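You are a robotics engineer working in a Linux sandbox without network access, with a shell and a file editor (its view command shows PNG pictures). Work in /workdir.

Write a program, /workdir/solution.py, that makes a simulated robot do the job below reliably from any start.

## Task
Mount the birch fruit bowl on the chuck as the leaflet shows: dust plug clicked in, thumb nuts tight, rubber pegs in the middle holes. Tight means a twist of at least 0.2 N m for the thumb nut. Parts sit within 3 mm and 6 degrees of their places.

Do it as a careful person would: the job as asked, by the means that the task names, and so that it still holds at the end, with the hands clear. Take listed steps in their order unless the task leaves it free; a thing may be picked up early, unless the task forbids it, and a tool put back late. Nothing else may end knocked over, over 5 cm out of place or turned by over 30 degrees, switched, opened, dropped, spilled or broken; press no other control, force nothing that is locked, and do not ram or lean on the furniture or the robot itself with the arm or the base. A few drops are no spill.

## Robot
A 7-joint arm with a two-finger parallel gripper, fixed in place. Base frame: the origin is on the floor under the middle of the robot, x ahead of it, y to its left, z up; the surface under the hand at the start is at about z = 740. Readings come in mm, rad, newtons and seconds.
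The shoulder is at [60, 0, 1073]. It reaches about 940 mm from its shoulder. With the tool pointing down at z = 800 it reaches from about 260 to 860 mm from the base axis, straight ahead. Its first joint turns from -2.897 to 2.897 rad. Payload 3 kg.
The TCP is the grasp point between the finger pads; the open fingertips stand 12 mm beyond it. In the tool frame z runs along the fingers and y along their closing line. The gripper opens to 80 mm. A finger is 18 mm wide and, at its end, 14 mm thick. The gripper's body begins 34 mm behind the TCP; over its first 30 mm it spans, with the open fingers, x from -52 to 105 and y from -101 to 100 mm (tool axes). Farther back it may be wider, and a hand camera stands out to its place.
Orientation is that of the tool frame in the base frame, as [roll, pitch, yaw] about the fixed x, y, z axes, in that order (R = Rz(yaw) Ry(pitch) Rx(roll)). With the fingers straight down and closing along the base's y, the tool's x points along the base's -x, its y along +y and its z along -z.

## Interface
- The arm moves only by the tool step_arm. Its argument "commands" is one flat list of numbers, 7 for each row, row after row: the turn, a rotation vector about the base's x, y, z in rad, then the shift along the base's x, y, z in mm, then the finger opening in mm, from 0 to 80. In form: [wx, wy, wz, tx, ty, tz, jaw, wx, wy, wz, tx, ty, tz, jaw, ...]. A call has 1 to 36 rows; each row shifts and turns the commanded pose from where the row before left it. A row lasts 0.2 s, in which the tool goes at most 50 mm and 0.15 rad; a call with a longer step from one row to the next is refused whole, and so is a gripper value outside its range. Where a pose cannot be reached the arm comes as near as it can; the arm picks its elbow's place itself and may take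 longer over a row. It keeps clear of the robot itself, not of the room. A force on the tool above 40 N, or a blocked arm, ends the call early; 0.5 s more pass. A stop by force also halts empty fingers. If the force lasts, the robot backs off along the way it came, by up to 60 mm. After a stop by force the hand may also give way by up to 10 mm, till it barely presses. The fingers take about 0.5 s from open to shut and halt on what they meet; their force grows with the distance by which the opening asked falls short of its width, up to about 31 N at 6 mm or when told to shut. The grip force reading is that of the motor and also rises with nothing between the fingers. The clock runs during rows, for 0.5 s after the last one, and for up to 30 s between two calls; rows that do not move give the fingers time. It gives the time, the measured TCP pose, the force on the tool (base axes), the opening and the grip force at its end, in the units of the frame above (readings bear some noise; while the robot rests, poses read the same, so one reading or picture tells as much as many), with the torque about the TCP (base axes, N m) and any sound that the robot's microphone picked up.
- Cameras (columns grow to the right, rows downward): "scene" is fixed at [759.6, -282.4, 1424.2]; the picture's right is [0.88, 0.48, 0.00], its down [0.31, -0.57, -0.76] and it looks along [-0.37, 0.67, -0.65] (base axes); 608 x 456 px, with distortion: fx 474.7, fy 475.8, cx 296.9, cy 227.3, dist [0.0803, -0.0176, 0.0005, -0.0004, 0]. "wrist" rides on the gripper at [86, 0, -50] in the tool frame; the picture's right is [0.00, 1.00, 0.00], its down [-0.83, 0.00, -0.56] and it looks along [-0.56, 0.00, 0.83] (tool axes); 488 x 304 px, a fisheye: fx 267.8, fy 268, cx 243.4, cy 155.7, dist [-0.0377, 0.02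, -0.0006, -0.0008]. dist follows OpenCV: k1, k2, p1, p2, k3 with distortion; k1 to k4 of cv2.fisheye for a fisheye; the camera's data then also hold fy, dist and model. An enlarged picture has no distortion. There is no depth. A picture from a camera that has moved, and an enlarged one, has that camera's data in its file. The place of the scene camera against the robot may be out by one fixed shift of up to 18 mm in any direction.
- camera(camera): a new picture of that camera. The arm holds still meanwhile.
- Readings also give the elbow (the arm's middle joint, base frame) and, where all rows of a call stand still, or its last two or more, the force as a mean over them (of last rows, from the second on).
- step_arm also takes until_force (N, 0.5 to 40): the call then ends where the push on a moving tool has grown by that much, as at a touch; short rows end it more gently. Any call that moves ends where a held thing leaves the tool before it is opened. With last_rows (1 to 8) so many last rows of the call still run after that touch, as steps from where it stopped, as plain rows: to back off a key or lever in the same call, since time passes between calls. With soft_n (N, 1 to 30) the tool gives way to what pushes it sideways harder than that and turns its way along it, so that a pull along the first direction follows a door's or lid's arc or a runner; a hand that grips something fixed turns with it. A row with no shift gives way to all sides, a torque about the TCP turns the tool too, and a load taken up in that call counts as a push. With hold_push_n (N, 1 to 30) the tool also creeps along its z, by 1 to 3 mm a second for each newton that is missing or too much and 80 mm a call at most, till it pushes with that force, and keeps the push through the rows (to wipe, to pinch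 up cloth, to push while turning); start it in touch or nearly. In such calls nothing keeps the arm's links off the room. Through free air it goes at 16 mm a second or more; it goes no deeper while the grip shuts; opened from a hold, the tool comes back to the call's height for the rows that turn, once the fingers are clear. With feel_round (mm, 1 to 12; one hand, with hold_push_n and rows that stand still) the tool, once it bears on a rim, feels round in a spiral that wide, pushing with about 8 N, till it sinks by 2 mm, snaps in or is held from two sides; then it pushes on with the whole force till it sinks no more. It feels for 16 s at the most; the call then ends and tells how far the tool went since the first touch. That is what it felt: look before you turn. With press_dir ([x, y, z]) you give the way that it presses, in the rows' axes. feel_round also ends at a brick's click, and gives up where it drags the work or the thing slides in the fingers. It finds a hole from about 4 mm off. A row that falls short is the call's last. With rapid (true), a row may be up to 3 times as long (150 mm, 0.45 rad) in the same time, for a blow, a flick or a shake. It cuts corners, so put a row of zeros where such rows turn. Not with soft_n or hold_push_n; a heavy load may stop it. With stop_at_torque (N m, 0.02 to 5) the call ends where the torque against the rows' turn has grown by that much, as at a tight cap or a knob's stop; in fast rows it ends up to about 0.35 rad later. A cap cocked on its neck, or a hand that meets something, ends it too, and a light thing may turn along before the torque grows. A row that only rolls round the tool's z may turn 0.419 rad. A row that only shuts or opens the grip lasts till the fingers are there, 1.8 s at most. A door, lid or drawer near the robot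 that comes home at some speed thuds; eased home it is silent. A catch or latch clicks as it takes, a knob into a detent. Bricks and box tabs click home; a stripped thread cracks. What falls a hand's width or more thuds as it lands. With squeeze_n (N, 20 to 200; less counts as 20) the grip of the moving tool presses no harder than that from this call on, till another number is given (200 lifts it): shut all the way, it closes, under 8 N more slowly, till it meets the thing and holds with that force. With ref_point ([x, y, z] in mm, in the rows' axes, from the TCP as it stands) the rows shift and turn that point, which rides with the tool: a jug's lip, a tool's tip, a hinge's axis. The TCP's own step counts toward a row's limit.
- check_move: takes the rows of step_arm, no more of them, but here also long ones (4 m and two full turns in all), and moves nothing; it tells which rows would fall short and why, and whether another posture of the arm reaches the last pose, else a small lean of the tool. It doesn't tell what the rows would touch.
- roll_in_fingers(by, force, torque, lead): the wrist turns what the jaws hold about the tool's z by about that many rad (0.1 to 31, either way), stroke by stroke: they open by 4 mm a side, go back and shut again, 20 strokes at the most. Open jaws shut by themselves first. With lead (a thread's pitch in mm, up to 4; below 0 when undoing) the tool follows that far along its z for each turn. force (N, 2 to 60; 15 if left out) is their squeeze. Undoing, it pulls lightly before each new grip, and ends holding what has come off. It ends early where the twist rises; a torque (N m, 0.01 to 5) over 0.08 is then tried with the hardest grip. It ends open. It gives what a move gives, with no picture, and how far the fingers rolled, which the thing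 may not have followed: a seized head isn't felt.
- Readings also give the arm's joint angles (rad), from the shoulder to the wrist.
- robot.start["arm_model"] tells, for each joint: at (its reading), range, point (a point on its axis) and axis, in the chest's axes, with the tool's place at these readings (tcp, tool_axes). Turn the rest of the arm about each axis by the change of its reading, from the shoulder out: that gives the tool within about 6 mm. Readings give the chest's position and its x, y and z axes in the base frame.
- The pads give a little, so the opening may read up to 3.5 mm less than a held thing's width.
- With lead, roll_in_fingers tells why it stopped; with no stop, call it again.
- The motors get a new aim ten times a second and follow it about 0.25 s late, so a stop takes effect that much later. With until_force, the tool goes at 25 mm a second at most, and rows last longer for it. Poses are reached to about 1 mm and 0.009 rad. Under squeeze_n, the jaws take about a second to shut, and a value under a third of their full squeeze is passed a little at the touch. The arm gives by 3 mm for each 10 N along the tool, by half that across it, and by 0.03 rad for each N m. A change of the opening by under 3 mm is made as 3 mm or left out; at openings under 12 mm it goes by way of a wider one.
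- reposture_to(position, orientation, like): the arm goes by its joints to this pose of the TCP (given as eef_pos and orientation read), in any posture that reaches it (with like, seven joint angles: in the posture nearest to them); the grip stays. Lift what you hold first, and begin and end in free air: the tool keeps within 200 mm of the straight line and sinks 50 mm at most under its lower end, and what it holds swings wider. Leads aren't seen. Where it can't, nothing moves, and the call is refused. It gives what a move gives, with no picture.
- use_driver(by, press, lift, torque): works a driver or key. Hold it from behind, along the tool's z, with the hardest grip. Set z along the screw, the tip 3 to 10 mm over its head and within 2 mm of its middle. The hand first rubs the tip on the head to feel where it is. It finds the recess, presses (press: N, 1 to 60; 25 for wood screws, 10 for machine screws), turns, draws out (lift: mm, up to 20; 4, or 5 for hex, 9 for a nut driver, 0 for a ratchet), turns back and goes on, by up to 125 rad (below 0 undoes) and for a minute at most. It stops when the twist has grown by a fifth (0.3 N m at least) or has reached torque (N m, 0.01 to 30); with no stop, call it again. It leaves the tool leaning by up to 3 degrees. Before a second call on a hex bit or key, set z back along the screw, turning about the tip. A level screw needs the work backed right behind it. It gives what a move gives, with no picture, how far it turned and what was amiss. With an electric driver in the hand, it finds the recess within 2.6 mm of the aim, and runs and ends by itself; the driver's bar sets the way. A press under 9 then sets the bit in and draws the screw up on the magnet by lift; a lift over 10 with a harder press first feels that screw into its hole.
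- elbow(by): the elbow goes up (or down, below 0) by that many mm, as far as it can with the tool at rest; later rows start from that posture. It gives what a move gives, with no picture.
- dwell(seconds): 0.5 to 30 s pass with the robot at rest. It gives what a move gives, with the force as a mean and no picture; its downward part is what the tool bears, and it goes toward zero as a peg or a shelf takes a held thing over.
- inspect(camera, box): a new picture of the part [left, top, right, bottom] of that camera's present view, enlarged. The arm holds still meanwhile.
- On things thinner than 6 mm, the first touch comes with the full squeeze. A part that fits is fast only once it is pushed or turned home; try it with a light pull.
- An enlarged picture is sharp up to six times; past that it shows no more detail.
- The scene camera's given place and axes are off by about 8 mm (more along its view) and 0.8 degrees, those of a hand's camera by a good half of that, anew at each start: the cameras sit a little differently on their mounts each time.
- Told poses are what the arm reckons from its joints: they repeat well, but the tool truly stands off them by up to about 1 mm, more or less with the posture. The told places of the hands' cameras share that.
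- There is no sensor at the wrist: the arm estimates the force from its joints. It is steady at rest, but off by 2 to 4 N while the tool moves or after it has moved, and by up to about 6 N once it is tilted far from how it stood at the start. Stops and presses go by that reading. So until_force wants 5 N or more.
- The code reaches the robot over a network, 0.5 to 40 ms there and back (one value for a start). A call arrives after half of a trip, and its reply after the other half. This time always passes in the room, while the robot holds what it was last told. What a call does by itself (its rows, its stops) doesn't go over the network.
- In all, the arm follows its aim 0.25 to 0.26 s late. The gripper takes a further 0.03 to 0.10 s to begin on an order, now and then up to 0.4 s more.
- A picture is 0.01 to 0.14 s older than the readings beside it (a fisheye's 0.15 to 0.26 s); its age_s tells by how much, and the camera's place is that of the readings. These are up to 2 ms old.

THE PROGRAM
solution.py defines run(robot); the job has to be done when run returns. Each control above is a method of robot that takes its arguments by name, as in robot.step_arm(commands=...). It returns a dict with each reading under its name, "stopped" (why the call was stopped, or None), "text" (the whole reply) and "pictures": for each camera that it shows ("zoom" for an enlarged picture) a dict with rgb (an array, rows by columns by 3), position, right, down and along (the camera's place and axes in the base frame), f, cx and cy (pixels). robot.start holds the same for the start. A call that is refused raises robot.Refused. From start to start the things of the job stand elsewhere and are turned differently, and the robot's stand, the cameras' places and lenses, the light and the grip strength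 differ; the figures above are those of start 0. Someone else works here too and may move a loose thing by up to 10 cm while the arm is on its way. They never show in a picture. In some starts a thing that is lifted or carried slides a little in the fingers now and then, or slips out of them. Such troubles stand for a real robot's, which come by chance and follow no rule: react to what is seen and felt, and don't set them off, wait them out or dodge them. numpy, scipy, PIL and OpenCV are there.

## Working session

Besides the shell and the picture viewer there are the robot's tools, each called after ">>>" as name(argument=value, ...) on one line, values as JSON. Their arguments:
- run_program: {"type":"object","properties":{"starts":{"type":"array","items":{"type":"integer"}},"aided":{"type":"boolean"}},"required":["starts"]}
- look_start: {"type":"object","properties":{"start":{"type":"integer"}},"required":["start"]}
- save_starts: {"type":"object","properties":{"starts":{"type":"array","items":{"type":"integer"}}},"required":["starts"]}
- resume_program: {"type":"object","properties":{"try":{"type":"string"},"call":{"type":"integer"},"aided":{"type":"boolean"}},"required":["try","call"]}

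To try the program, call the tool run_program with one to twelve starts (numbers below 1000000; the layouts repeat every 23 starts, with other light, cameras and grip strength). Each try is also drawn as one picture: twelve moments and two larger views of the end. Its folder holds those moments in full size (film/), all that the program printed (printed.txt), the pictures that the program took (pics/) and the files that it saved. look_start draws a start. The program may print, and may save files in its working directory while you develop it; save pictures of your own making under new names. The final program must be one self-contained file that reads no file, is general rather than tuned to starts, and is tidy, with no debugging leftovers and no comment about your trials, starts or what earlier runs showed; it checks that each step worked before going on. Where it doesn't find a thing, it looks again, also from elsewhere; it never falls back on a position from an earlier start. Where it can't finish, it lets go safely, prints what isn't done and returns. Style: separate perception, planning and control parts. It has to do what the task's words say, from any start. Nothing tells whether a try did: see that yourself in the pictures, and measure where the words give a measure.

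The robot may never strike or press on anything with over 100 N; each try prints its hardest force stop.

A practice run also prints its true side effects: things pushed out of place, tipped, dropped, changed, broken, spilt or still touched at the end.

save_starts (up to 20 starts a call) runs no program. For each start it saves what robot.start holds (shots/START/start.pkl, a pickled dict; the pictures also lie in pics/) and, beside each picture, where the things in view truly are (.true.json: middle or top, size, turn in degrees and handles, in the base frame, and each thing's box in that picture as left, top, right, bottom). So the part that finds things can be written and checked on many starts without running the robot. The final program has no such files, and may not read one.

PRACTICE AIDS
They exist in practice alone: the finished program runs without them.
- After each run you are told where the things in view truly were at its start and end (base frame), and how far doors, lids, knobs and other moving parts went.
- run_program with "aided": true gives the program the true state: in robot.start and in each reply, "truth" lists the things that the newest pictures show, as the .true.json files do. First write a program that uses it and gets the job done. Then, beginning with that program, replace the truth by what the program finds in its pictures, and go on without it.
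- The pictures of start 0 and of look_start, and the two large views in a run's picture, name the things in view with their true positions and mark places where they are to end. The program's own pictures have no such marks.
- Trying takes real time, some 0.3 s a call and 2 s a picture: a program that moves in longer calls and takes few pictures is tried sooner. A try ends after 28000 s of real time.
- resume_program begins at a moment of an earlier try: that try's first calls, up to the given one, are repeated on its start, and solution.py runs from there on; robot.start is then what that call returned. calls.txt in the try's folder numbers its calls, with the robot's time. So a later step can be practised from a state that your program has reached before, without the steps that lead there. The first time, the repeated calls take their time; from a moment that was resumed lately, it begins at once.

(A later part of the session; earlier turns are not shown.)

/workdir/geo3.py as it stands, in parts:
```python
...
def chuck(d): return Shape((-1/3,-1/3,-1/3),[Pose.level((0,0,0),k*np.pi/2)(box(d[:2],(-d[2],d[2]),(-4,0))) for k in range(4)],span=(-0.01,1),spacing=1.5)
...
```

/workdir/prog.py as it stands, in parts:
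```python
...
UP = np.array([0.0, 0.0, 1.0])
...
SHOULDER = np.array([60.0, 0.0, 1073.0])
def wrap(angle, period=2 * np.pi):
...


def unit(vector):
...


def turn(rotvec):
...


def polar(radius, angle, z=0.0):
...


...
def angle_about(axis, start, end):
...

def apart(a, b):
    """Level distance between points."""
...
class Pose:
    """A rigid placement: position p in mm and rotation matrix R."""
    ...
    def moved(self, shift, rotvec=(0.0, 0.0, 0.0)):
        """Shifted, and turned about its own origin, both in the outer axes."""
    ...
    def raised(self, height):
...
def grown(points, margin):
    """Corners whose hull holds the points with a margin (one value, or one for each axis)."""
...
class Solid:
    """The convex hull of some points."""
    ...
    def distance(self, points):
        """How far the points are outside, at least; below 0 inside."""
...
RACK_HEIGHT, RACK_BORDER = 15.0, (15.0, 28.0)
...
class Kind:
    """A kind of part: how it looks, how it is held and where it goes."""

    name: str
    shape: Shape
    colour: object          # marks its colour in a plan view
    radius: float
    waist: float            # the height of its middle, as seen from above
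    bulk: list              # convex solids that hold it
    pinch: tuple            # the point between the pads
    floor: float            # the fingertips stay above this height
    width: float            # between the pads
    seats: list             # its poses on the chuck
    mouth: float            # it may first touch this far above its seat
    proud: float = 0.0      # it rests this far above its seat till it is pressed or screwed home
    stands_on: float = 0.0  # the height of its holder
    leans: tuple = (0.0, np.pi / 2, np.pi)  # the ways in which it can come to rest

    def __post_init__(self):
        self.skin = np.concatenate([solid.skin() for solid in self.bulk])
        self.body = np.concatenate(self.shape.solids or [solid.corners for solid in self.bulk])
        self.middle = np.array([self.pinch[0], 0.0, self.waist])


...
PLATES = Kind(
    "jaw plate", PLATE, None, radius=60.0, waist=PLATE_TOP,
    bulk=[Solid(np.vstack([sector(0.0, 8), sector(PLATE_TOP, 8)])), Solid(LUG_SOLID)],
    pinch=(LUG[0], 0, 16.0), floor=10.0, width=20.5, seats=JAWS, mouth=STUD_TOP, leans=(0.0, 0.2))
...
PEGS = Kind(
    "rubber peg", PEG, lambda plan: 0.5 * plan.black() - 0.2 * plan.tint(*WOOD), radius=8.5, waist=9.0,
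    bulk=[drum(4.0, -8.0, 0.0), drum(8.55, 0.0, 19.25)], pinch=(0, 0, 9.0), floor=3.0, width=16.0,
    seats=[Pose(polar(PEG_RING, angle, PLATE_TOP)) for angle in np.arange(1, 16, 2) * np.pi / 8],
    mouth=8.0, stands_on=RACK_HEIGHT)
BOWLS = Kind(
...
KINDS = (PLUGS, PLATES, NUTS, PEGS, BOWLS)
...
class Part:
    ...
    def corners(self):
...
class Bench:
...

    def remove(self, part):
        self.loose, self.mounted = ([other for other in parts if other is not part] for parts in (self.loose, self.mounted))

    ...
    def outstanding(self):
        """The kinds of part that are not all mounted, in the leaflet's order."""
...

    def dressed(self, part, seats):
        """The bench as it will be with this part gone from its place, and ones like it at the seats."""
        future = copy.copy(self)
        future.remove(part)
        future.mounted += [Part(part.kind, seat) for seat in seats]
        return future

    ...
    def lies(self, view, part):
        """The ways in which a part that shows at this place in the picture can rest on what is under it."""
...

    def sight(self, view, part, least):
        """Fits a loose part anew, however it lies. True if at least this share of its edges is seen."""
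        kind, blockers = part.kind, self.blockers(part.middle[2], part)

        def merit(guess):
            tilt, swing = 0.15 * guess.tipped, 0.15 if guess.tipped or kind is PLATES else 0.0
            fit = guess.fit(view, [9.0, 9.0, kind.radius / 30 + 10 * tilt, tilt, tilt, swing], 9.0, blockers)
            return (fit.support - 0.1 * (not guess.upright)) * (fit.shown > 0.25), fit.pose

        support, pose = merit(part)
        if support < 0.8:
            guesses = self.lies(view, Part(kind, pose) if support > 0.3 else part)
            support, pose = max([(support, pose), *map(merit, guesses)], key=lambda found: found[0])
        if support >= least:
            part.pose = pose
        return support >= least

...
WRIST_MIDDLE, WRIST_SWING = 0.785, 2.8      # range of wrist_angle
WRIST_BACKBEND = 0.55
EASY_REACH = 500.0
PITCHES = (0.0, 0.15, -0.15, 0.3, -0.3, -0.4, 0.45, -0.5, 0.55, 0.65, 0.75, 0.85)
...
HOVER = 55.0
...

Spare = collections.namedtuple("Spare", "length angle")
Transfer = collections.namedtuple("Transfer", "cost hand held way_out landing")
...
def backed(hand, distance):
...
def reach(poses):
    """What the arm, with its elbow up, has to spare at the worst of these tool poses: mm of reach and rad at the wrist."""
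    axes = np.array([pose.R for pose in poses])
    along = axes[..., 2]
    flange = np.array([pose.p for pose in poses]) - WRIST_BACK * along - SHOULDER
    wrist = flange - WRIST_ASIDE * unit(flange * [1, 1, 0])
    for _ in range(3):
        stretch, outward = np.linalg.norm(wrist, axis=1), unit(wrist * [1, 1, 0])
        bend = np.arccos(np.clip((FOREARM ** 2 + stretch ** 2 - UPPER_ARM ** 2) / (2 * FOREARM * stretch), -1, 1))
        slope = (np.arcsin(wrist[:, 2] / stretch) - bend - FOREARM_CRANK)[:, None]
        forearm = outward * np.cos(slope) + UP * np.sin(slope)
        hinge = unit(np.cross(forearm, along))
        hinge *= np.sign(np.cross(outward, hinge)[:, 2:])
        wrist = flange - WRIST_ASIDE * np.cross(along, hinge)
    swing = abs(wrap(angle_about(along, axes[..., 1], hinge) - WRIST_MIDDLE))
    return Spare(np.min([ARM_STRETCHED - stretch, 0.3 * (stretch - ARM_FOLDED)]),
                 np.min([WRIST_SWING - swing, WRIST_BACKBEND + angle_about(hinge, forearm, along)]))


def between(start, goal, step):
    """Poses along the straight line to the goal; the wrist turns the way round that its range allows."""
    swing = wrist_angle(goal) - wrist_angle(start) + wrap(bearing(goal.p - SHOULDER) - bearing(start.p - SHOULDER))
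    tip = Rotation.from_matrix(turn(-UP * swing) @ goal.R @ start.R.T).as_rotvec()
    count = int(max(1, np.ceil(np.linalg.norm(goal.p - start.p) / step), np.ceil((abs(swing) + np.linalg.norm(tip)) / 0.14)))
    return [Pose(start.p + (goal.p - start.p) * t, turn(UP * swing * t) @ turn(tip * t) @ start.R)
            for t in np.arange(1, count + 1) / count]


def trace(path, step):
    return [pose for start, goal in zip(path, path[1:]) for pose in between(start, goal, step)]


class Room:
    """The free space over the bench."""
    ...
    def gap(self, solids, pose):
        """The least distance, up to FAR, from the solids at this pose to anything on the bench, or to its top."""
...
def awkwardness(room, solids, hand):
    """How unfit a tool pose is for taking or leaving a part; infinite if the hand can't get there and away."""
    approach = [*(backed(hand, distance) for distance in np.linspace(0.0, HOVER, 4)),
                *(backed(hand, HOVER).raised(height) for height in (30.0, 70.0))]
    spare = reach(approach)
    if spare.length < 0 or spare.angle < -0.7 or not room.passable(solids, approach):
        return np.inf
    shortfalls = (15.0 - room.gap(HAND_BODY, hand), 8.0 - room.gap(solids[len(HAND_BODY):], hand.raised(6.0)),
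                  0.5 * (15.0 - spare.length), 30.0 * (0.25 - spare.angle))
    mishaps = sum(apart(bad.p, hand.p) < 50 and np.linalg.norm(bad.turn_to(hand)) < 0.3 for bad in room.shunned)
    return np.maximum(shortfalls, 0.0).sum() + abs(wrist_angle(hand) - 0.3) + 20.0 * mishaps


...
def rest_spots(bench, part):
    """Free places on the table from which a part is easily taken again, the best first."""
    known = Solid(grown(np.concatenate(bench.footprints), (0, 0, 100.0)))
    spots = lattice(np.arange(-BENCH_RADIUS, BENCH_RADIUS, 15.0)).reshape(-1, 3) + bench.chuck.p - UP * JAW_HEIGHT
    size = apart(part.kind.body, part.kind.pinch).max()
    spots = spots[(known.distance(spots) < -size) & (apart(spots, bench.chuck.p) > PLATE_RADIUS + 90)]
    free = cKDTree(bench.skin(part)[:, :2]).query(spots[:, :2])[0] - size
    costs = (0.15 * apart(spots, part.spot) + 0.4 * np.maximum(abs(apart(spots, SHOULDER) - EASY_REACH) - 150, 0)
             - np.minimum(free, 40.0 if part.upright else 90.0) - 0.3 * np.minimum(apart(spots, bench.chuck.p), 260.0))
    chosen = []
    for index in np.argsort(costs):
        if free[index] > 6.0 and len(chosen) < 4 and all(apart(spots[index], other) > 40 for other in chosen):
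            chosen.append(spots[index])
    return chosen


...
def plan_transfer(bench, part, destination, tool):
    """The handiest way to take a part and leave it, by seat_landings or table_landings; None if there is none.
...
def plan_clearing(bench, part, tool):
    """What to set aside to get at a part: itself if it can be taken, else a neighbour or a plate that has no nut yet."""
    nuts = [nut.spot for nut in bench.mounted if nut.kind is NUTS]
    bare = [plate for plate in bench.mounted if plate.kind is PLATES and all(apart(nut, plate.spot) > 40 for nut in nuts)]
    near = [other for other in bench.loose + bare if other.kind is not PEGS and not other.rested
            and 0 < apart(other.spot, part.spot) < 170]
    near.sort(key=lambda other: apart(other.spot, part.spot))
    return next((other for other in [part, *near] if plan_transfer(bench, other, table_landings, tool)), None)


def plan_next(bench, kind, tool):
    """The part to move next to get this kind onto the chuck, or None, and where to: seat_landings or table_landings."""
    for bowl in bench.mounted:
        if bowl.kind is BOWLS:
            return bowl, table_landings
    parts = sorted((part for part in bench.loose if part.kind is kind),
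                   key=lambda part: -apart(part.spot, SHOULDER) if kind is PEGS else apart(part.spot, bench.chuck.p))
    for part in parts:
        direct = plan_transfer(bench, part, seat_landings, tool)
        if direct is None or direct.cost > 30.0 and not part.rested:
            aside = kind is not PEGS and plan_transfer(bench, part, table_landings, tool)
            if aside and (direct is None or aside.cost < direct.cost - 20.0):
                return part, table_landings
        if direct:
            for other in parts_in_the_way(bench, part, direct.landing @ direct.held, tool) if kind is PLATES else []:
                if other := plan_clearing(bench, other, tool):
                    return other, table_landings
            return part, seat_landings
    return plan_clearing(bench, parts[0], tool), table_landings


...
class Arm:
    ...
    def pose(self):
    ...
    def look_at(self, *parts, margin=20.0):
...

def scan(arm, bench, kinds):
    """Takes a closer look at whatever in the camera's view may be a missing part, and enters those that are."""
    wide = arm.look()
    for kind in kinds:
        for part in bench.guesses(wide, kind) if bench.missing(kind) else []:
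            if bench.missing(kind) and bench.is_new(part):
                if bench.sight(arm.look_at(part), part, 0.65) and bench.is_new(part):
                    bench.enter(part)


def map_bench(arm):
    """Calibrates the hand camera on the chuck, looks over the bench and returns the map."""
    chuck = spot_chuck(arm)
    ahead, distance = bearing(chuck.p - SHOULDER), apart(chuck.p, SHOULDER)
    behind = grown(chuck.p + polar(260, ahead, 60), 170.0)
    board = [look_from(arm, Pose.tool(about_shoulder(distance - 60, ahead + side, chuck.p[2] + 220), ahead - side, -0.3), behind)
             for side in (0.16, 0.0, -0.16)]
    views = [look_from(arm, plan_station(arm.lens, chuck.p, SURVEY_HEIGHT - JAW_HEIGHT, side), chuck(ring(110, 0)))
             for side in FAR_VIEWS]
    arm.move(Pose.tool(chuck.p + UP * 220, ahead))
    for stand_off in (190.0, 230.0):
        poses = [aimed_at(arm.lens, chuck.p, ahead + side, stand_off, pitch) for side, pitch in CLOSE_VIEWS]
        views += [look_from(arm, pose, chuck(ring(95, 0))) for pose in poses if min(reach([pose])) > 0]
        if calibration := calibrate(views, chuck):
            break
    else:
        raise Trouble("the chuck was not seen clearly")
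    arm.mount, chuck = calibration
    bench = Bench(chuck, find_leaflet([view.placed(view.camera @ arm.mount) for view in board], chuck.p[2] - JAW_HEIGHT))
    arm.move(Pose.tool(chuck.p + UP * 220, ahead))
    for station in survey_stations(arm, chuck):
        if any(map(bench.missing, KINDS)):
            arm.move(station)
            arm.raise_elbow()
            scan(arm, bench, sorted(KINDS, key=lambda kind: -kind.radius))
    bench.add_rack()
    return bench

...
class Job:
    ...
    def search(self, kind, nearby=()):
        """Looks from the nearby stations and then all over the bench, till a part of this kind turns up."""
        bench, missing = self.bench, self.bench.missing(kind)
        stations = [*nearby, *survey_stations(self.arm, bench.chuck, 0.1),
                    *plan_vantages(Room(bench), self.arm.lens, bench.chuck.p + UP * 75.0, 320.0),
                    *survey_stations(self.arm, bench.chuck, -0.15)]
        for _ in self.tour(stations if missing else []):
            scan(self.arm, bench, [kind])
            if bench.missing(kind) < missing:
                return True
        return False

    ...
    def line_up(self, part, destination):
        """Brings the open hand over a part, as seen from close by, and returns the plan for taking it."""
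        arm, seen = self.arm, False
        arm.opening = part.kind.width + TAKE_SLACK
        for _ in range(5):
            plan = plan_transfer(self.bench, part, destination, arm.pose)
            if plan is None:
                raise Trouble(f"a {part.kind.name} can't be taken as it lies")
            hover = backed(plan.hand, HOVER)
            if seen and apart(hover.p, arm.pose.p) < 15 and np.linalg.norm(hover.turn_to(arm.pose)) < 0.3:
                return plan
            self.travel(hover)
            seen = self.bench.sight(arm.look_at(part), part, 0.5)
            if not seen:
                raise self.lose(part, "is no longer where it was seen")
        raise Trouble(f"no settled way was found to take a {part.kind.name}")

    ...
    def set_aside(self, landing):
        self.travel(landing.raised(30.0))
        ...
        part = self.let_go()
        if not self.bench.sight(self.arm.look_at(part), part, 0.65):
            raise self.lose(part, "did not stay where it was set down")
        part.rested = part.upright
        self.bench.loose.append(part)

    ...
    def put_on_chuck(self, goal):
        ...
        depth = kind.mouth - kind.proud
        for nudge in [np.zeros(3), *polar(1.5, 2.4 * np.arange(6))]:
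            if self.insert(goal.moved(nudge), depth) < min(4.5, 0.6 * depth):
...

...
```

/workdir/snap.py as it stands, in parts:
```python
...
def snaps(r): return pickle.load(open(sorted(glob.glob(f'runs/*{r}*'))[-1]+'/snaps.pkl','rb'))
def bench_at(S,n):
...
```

```bash
cd /workdir && python3 - <<'P'
def sub(f,*pairs):
    s=open(f).read()
    for a,b in pairs:
        assert s.count(a)==1,(f,a,s.count(a)); s=s.replace(a,b)
    open(f,'w').write(s)
open('sub.py','w').write('''def sub(f,*pairs):
    s=open(f).read()
    for a,b in pairs:
        assert s.count(a)==1,(f,a,s.count(a)); s=s.replace(a,b)
    open(f,'w').write(s)
''')
sub('src/40_parts.py',
("""    leans: tuple = (0.0, np.pi / 2, np.pi)  # the ways""","""    proof: float = 0.5      # the share of its edges that has to be seen
    leans: tuple = (0.0, np.pi / 2, np.pi)  # the ways"""),
("mouth=8.0, stands_on=RACK_HEIGHT)","mouth=8.0, stands_on=RACK_HEIGHT, proof=0.7)"))
sub('src/48_bench.py',
('''    def sight(self, view, part, least):
        """Fits a loose part anew, however it lies. True if at least this share of its edges is seen."""''',
'''    def sight(self, view, part, any_lie=True):
        """Fits a loose part anew, as it stands or however else it may lie. True if it is seen."""'''),
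("        if support < 0.8:\n            guesses","        if support < 0.8 and any_lie:\n            guesses"),
("""        if support >= least:
            part.pose = pose
        return support >= least""","""        if support >= kind.proof:
            part.pose = pose
        return support >= kind.proof"""))
sub('src/65_scout.py',
("def scan(arm, bench, kinds):","def scan(arm, bench, kinds, any_lie):"),
("bench.sight(arm.look_at(part), part, 0.65)","bench.sight(arm.look_at(part), part, any_lie)"),
("scan(arm, bench, sorted(KINDS, key=lambda kind: -kind.radius))","scan(arm, bench, sorted(KINDS, key=lambda kind: -kind.radius), any_lie=False)"))
sub('src/50_plan.py',
("WRIST_BACKBEND = 0.55\n",""),
('"Spare", "length angle"','"Spare", "length swing bend"'),
('''    """What the arm, with its elbow up, has to spare at the worst of these tool poses: mm of reach and rad at the wrist."""''',
'''    """What the arm, with its elbow up, has to spare at the worst of these tool poses.

    That is mm of reach, rad to the end of the wrist's swing, and rad to where
    the wrist is straight and may flip over.
    """'''),
("""                 np.min([WRIST_SWING - swing, WRIST_BACKBEND + angle_about(hinge, forearm, along)]))""",
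"""                 WRIST_SWING - swing.max(), angle_about(np.cross(UP, outward), forearm, along).min())"""),
("def between(start, goal, step):","def between(start, goal, step, angle_step=0.14):"),
("np.linalg.norm(tip)) / 0.14)))","np.linalg.norm(tip)) / angle_step)))"),
("""def trace(path, step):
    return [pose for start, goal in zip(path, path[1:]) for pose in between(start, goal, step)]""",
"""def trace(path, *steps):
    return [pose for start, goal in zip(path, path[1:]) for pose in between(start, goal, *steps)]"""),
("spare.length < 0 or spare.angle < -0.7 or","spare.length < 0 or spare.swing < -0.7 or spare.bend < -1.25 or"),
("30.0 * (0.25 - spare.angle))","30.0 * (0.25 - spare.swing), 15.0 * (0.25 - spare.bend))"),
("(known.distance(spots) < -size)","(known.distance(spots) < -0.5 * size - 6.0)"),
('''    """What to set aside to get at a part: itself if it can be taken, else a neighbour or a plate that has no nut yet."""
''','''    """What to set aside to get at a part: itself if it can be taken, else a neighbour or a plate that has no nut yet."""
    if plan_transfer(bench, part, table_landings, tool):
        return None if part.rested else part
'''),
("""    return next((other for other in [part, *near] if plan_transfer(bench, other, table_landings, tool)), None)
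""","""    if not plan_transfer(bench.without(*near), part, table_landings, tool):
        return None
    return next((other for other in near if plan_transfer(bench, other, table_landings, tool)), None)
"""),
("""    return plan_clearing(bench, parts[0], tool), table_landings
""","""    # A toppled peg goes in only with the hand tilted far over, which not every seat allows: another peg makes room.
    for other in sorted(bench.mounted, key=lambda other: apart(other.spot, SHOULDER)):
        if other.kind is kind is PEGS and plan_transfer(bench.without(other), parts[0], seat_landings, tool):
            return other, seat_landings
    return plan_clearing(bench, parts[0], tool), table_landings
"""))
sub('src/48_bench.py',
('''    def dressed(self, part, seats):
        """The bench as it will be with this part gone from its place, and ones like it at the seats."""
        future = copy.copy(self)
        future.remove(part)
''','''    def without(self, *parts):
        """The bench as it would be with these parts gone."""
        future = copy.copy(self)
        future.remove(*parts)
        return future

    def dressed(self, part, seats):
        """The bench as it will be with this part gone from its place, and ones like it at the seats."""
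        future = self.without(part)
'''),
("""    def remove(self, part):
        self.loose, self.mounted = ([other for other in parts if other is not part] for parts in (self.loose, self.mounted))""",
"""    def remove(self, *gone):
        self.loose, self.mounted = ([part for part in parts if part not in gone] for parts in (self.loose, self.mounted))"""))
sub('src/70_job.py',
("scan(self.arm, bench, [kind])","scan(self.arm, bench, [kind], any_lie=True)"),
("arm.look_at(part), part, 0.5)","arm.look_at(part), part)"),
("self.arm.look_at(part), part, 0.65)","self.arm.look_at(part), part)"),
("part.rested = part.upright","part.rested = part.upright or part.kind is PEGS"),
("*polar(1.5, 2.4 * np.arange(6))","*polar(0.8, 2.4 * np.arange(6))"))
P
./build.sh; cat > t_sim.py <<'P'
"""planner-only simulation. usage: t_sim.py mode seed0 count ; modes: plain, moved, slip"""
from snap import *
import prog,time
RUNS=[R[5:] for R in sorted(glob.glob('runs/03[12]_*'))]
def fresh(r):
    S=snaps(r); b,s=bench_at(S,S[0]['n']); return b,s['tool']
def free_place(b,part,centre,radius,rng,lean=0.0,yaw=None):
    known=Solid(grown(np.concatenate(b.footprints),(0,0,100.)))
    for _ in range(300):
        R=turn(polar(lean,rng.uniform(0,6.28)))@turn(UP*(part.pose.yaw if yaw is None else yaw)); q=Part(part.kind,Pose(R=R)@Pose(-part.kind.middle))
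        c=np.r_[centre[:2],b.table-q.bottom]+polar(radius*np.sqrt(rng.uniform()),rng.uniform(0,6.28)); q.pose=q.pose.moved(c)
        if known.distance(c)<-5 and Room(b,part).gap([Solid(x) for x in q.corners()],Pose(UP*3))>2.9 and apart(c,b.chuck.p)>60+part.kind.radius: return q.pose
def sim(r,mode,rng,verbose=False):
    b,tool=fresh(r); log=[]; ev=rng.integers(0,18) if mode!='plain' else -1; info=''
    if mode=='moved':
        p=[x for x in b.loose if x.kind is not PEGS][rng.integers(10)]; q=free_place(b,p,p.middle,100,rng,yaw=p.pose.yaw+rng.normal(0,0.3)); p.pose=q or p.pose; info=f'{p.kind.name} r{apart(p.middle,b.chuck.p):.0f}'
    for step in range(45):
        ks=b.outstanding()
        if not ks: return True,info,log
        part,dest=plan_next(b,ks[0],tool)
        if part is None: return False,info,log
        t=plan_transfer(b,part,dest,tool); k=part.kind
        sk=k is PLATES and abs(wrap(t.hand.heading-part.pose.yaw,np.pi/2))>0.1
        sp=reach([t.hand,backed(t.hand,HOVER),t.landing])
        if dest is table_landings or t.cost>25 or not part.upright: log.append(f"{k.name.split()[1]}{'*' if dest is table_landings else ''}{'SKEW' if sk else ''}{'' if part.upright else '~'}:{t.cost:.0f}{'B' if sp.bend<0 else ''}")
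        b.remove(part); tool=backed(t.landing,HOVER)
        if mode=='slip' and step==ev:
            u=rng.uniform(); c=t.hand.p*(1-u)+t.landing.p*u; lean=0.0 if k.radius>20 else rng.choice([0,np.pi/2,np.pi/2,np.pi][k is PEGS:])
            q=None
            for rad in (50,100,150): q=q or free_place(b,part,c,rad,rng,lean)
            if q: part.pose=q; part.rested=False; b.loose.append(part); info=f'{k.name} lean {lean:.1f} r{apart(part.middle,b.chuck.p):.0f} d{apart(part.middle,SHOULDER):.0f} m{len(b.mounted)}'; log=['SLIP']; continue
        part.pose=t.landing@t.held
        if dest is table_landings:
            lean=part.pose.lean; new=0.0 if lean<0.42 else np.pi/2 if lean<2.6 else np.pi
            if abs(new-lean)>1e-3:
                ax=unit(np.cross(UP,part.pose.R[:,2])); m=part.middle; part.pose=Pose(m,turn(ax*(new-lean))@part.pose.R)@Pose(-k.middle); part.pose=part.pose.raised(b.table-part.bottom)
            part.rested=part.upright or k is PEGS; b.loose.append(part)
        else: b.mounted.append(Part(k,part.pose.raised(-k.proud)))
    return False,info+' LOOP',log[:12]
if __name__=='__main__':
    mode,s0,n=sys.argv[1],int(sys.argv[2]),int(sys.argv[3])
    for s in range(s0,s0+n):
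        t0=time.time(); r=RUNS[s%12]; ok,info,log=sim(r,mode,np.random.default_rng(s)); print(s,r[-2:],'ok' if ok else 'FAIL',info,*log,f'{time.time()-t0:.0f}s',flush=True)
P
(python3 t_sim.py plain 0 6 > tmp/a.txt & python3 t_sim.py plain 6 6 > tmp/b.txt; wait); cat tmp/a.txt tmp/b.txt
```

```text
0 69 ok  nut*:2 26s
1 79 ok  nut*:40B nut*:11 35s
2 70 ok  nut*:1 20s
3 71 ok  nut*:53B nut*:2 plate:27 86s
4 72 ok  nut*:28 plate*:29 35s
5 73 ok  nut*:11 plateSKEW:46 95s
6 74 ok  nut*:62B nut*:58 plate*:3 32s
7 75 ok  nut*:20 nut*:10 41s
8 76 ok  plate*:14 nut*:33 plate:40 peg:43 peg:26 33s
9 77 ok  36s
10 78 ok  plug:41B plate:31 61s
11 80 ok  nut*:47B plate:33 plateSKEW:77B 67s
```

```bash
cd /workdir && ls && wc -l src/*.py && cat build.sh stub.py devrun.py sub.py
```

```text
__pycache__
an.py
build.sh
dev.py
devlib.py
devrun.py
ex_bowl.py
ex_post.py
geo1.py
geo2.py
geo3.py
geo4.py
pics
pics.py
prog.py
resume.py
runs
shots
sm.sh
snap.py
solution.py
src
start0
stub.py
sub.py
t28.py
t30.py
t_b2.py
t_b3.py
t_b57.py
t_bias.py
t_bowl.py
t_cal.py
t_cal3.py
t_ch.py
t_det.py
t_fs.py
t_groove.py
t_held.py
t_held2.py
t_lag.py
t_lp.py
t_obs.py
t_peg.py
t_peg2.py
t_pl.py
t_pl2.py
t_pl3.py
t_plan.py
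t_plan2.py
t_ps.py
t_ps2.py
t_ps3.py
t_ps4.py
t_reach.py
t_reach2.py
t_shine.py
t_shine2.py
t_sight.py
t_sim.py
t_sk.py
t_top.py
tmp
tr.sh
   16 src/00_head.py
  135 src/10_base.py
  230 src/30_view.py
  106 src/40_parts.py
  171 src/45_find.py
  200 src/48_bench.py
  316 src/50_plan.py
  101 src/60_arm.py
   81 src/65_scout.py
  321 src/70_job.py
 1677 total
#!/bin/bash
cd /workdir; first=1; : > prog.py
for f in src/*.py; do [ $first = 1 ] || echo >> prog.py; first=0; cat $f >> prog.py; done
python3 - <<'P'
s=open('/workdir/prog.py').read().rstrip()+'\n'; open('/workdir/prog.py','w').write(s)
P
python3 -c "import prog"
import sys; sys.path.insert(0,"/workdir")
from devrun import run
"""dev wrapper: runs prog with tracing"""
import sys; sys.path.insert(0,'/workdir')
from dev import *
import prog, traceback, time, os
def run(robot,inject=None):
    s=Spy(robot); state={}
    def wrapf(owner,name,show):
        f=getattr(owner,name)
        def g(*a,**k):
            fits.clear() if name in ('sight','sight_held') else 0
            r=f(*a,**k)
            try: show(r,*a,**k)
            except Exception as e: s.note('show failed',name,repr(e))
            return r
        setattr(owner,name,g)
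    def rv(p): return (Rotation.from_matrix(p.R).as_rotvec()*1000).round()
    fits=[]
    def keep(what,view,kind,guess,res,**k):
        if s.log: s.log[-1].setdefault('fits',[]).append(dict(what=what,kind=KINDS.index(kind) if kind else None,guess=guess,res=res,camera=view.camera,**k))
    wrapf(prog,'fit_shape',lambda r,*a,**k: fits.append(r))
    def sup(F): f=max(F,key=lambda f:f.support); return f'{f.support:.2f}/{f.shown:.2f}x{len(F)}'
    snaps=[]
    def snap(b,t):
        enc=lambda L:[(KINDS.index(p.kind),p.pose,p.rested) for p in L]
        snaps.append(dict(n=s.n,chuck=b.chuck,fixtures=list(b.fixtures),footprints=list(b.footprints),loose=enc(b.loose),mounted=enc(b.mounted),tool=t,mount=state['arm'].mount,told_lens=state['arm'].told_lens))
        pickle.dump(snaps,open('snaps.pkl','wb'))
    def m(b,arm):
        state.update(b=b,arm=arm); s.note('MAP mount',arm.mount.p,rv(arm.mount),'chuck',b.chuck.p,round(b.chuck.yaw,4),'missing',[b.missing(k) for k in KINDS],'fixtures',len(b.fixtures))
        s.extra=dict(mount=(arm.mount.p,arm.mount.R),chuck=(b.chuck.p,b.chuck.yaw),lens=arm.told_lens.p); snap(b,arm.pose)
    wrapf(prog,'map_bench',m)
    def nx(r,b,k,t):
        s.note('NEXT',*([r[0].kind.name,r[0].spot.round(),round(r[0].pose.lean,2)] if r[0] else ['NONE']),'aside' if r[1] is prog.table_landings else ''); snap(b,t)
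    wrapf(prog,'plan_next',nx)
    wrapf(Job,'line_up',lambda r,j,p,g: s.note(f'PLAN c{r.cost:.0f} pitch {np.pi-r.hand.lean:.2f} w {wrist_angle(r.hand):.1f} -> {np.pi-r.landing.lean:.2f} w {wrist_angle(r.landing):.1f} lean {(r.landing@r.held).lean:.2f} out {apart(r.way_out[1].p,r.hand.p):.0f} to',r.landing.p.round()))
    wrapf(Bench,'sight',lambda r,b,v,p,least: (s.note('SIGHT',p.kind.name,r,p.spot,round(p.pose.lean,2),sup(fits)),keep('sight',v,p.kind,p.pose,max(fits,key=lambda f:f.support).pose,ok=r,least=least)))
    def sh(r,v,p,t):
        keep('held',v,p.kind,p.pose,r)
        s.note('HELD',p.kind.name,sup(fits),*( [t.R.T@(r(p.kind.pinch)-p.spot),(t.R.T@p.pose.turn_to(r)*1000).round()] if r else ['NONE']))
    wrapf(prog,'sight_held',sh)
    wrapf(Bench,'sight_seat',lambda r,b,v,p,bl: s.note('CHUCK',sup(fits[-1:]),r(p.spot)-p.spot,round(r.yaw*1000)))
    wrapf(Bench,'sight_placed',lambda r,b,v,p: (keep('placed',v,p.kind,p.pose,r),s.note('PLACED',p.kind.name,sup(fits[-3:]),*([r(p.kind.body).mean(0)-p.pose(p.kind.body).mean(0),'lean',round(r.lean*1000),'top',round(float(apart(r(UP*19),p.pose.p)),2)] if r else ['NONE']))))
    wrapf(Job,'lower',lambda r,*a,**k: s.note('LOWER short',round(r,1)))
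    wrapf(Job,'insert',lambda r,j,*a,**k: s.note('INSERT',j.load.kind.name,'short',round(r,1)))
    def pr(*a): s.note('PRINT',*a); print(f"[{s.n}]",*a)
    prog.print=pr
    if inject: inject(prog,s)
    try:
        prog.run(s)
        if s.truth:
            s.camera(camera='scene')
            for t in s.truth: s.note('TRUTH',t['name'],t['centre'],t.get('tilt'))
    except Exception: s.note(traceback.format_exc()); raise
    finally: s.save()
def sub(f,*pairs):
    s=open(f).read()
    for a,b in pairs:
        assert s.count(a)==1,(f,a,s.count(a)); s=s.replace(a,b)
    open(f,'w').write(s)
```

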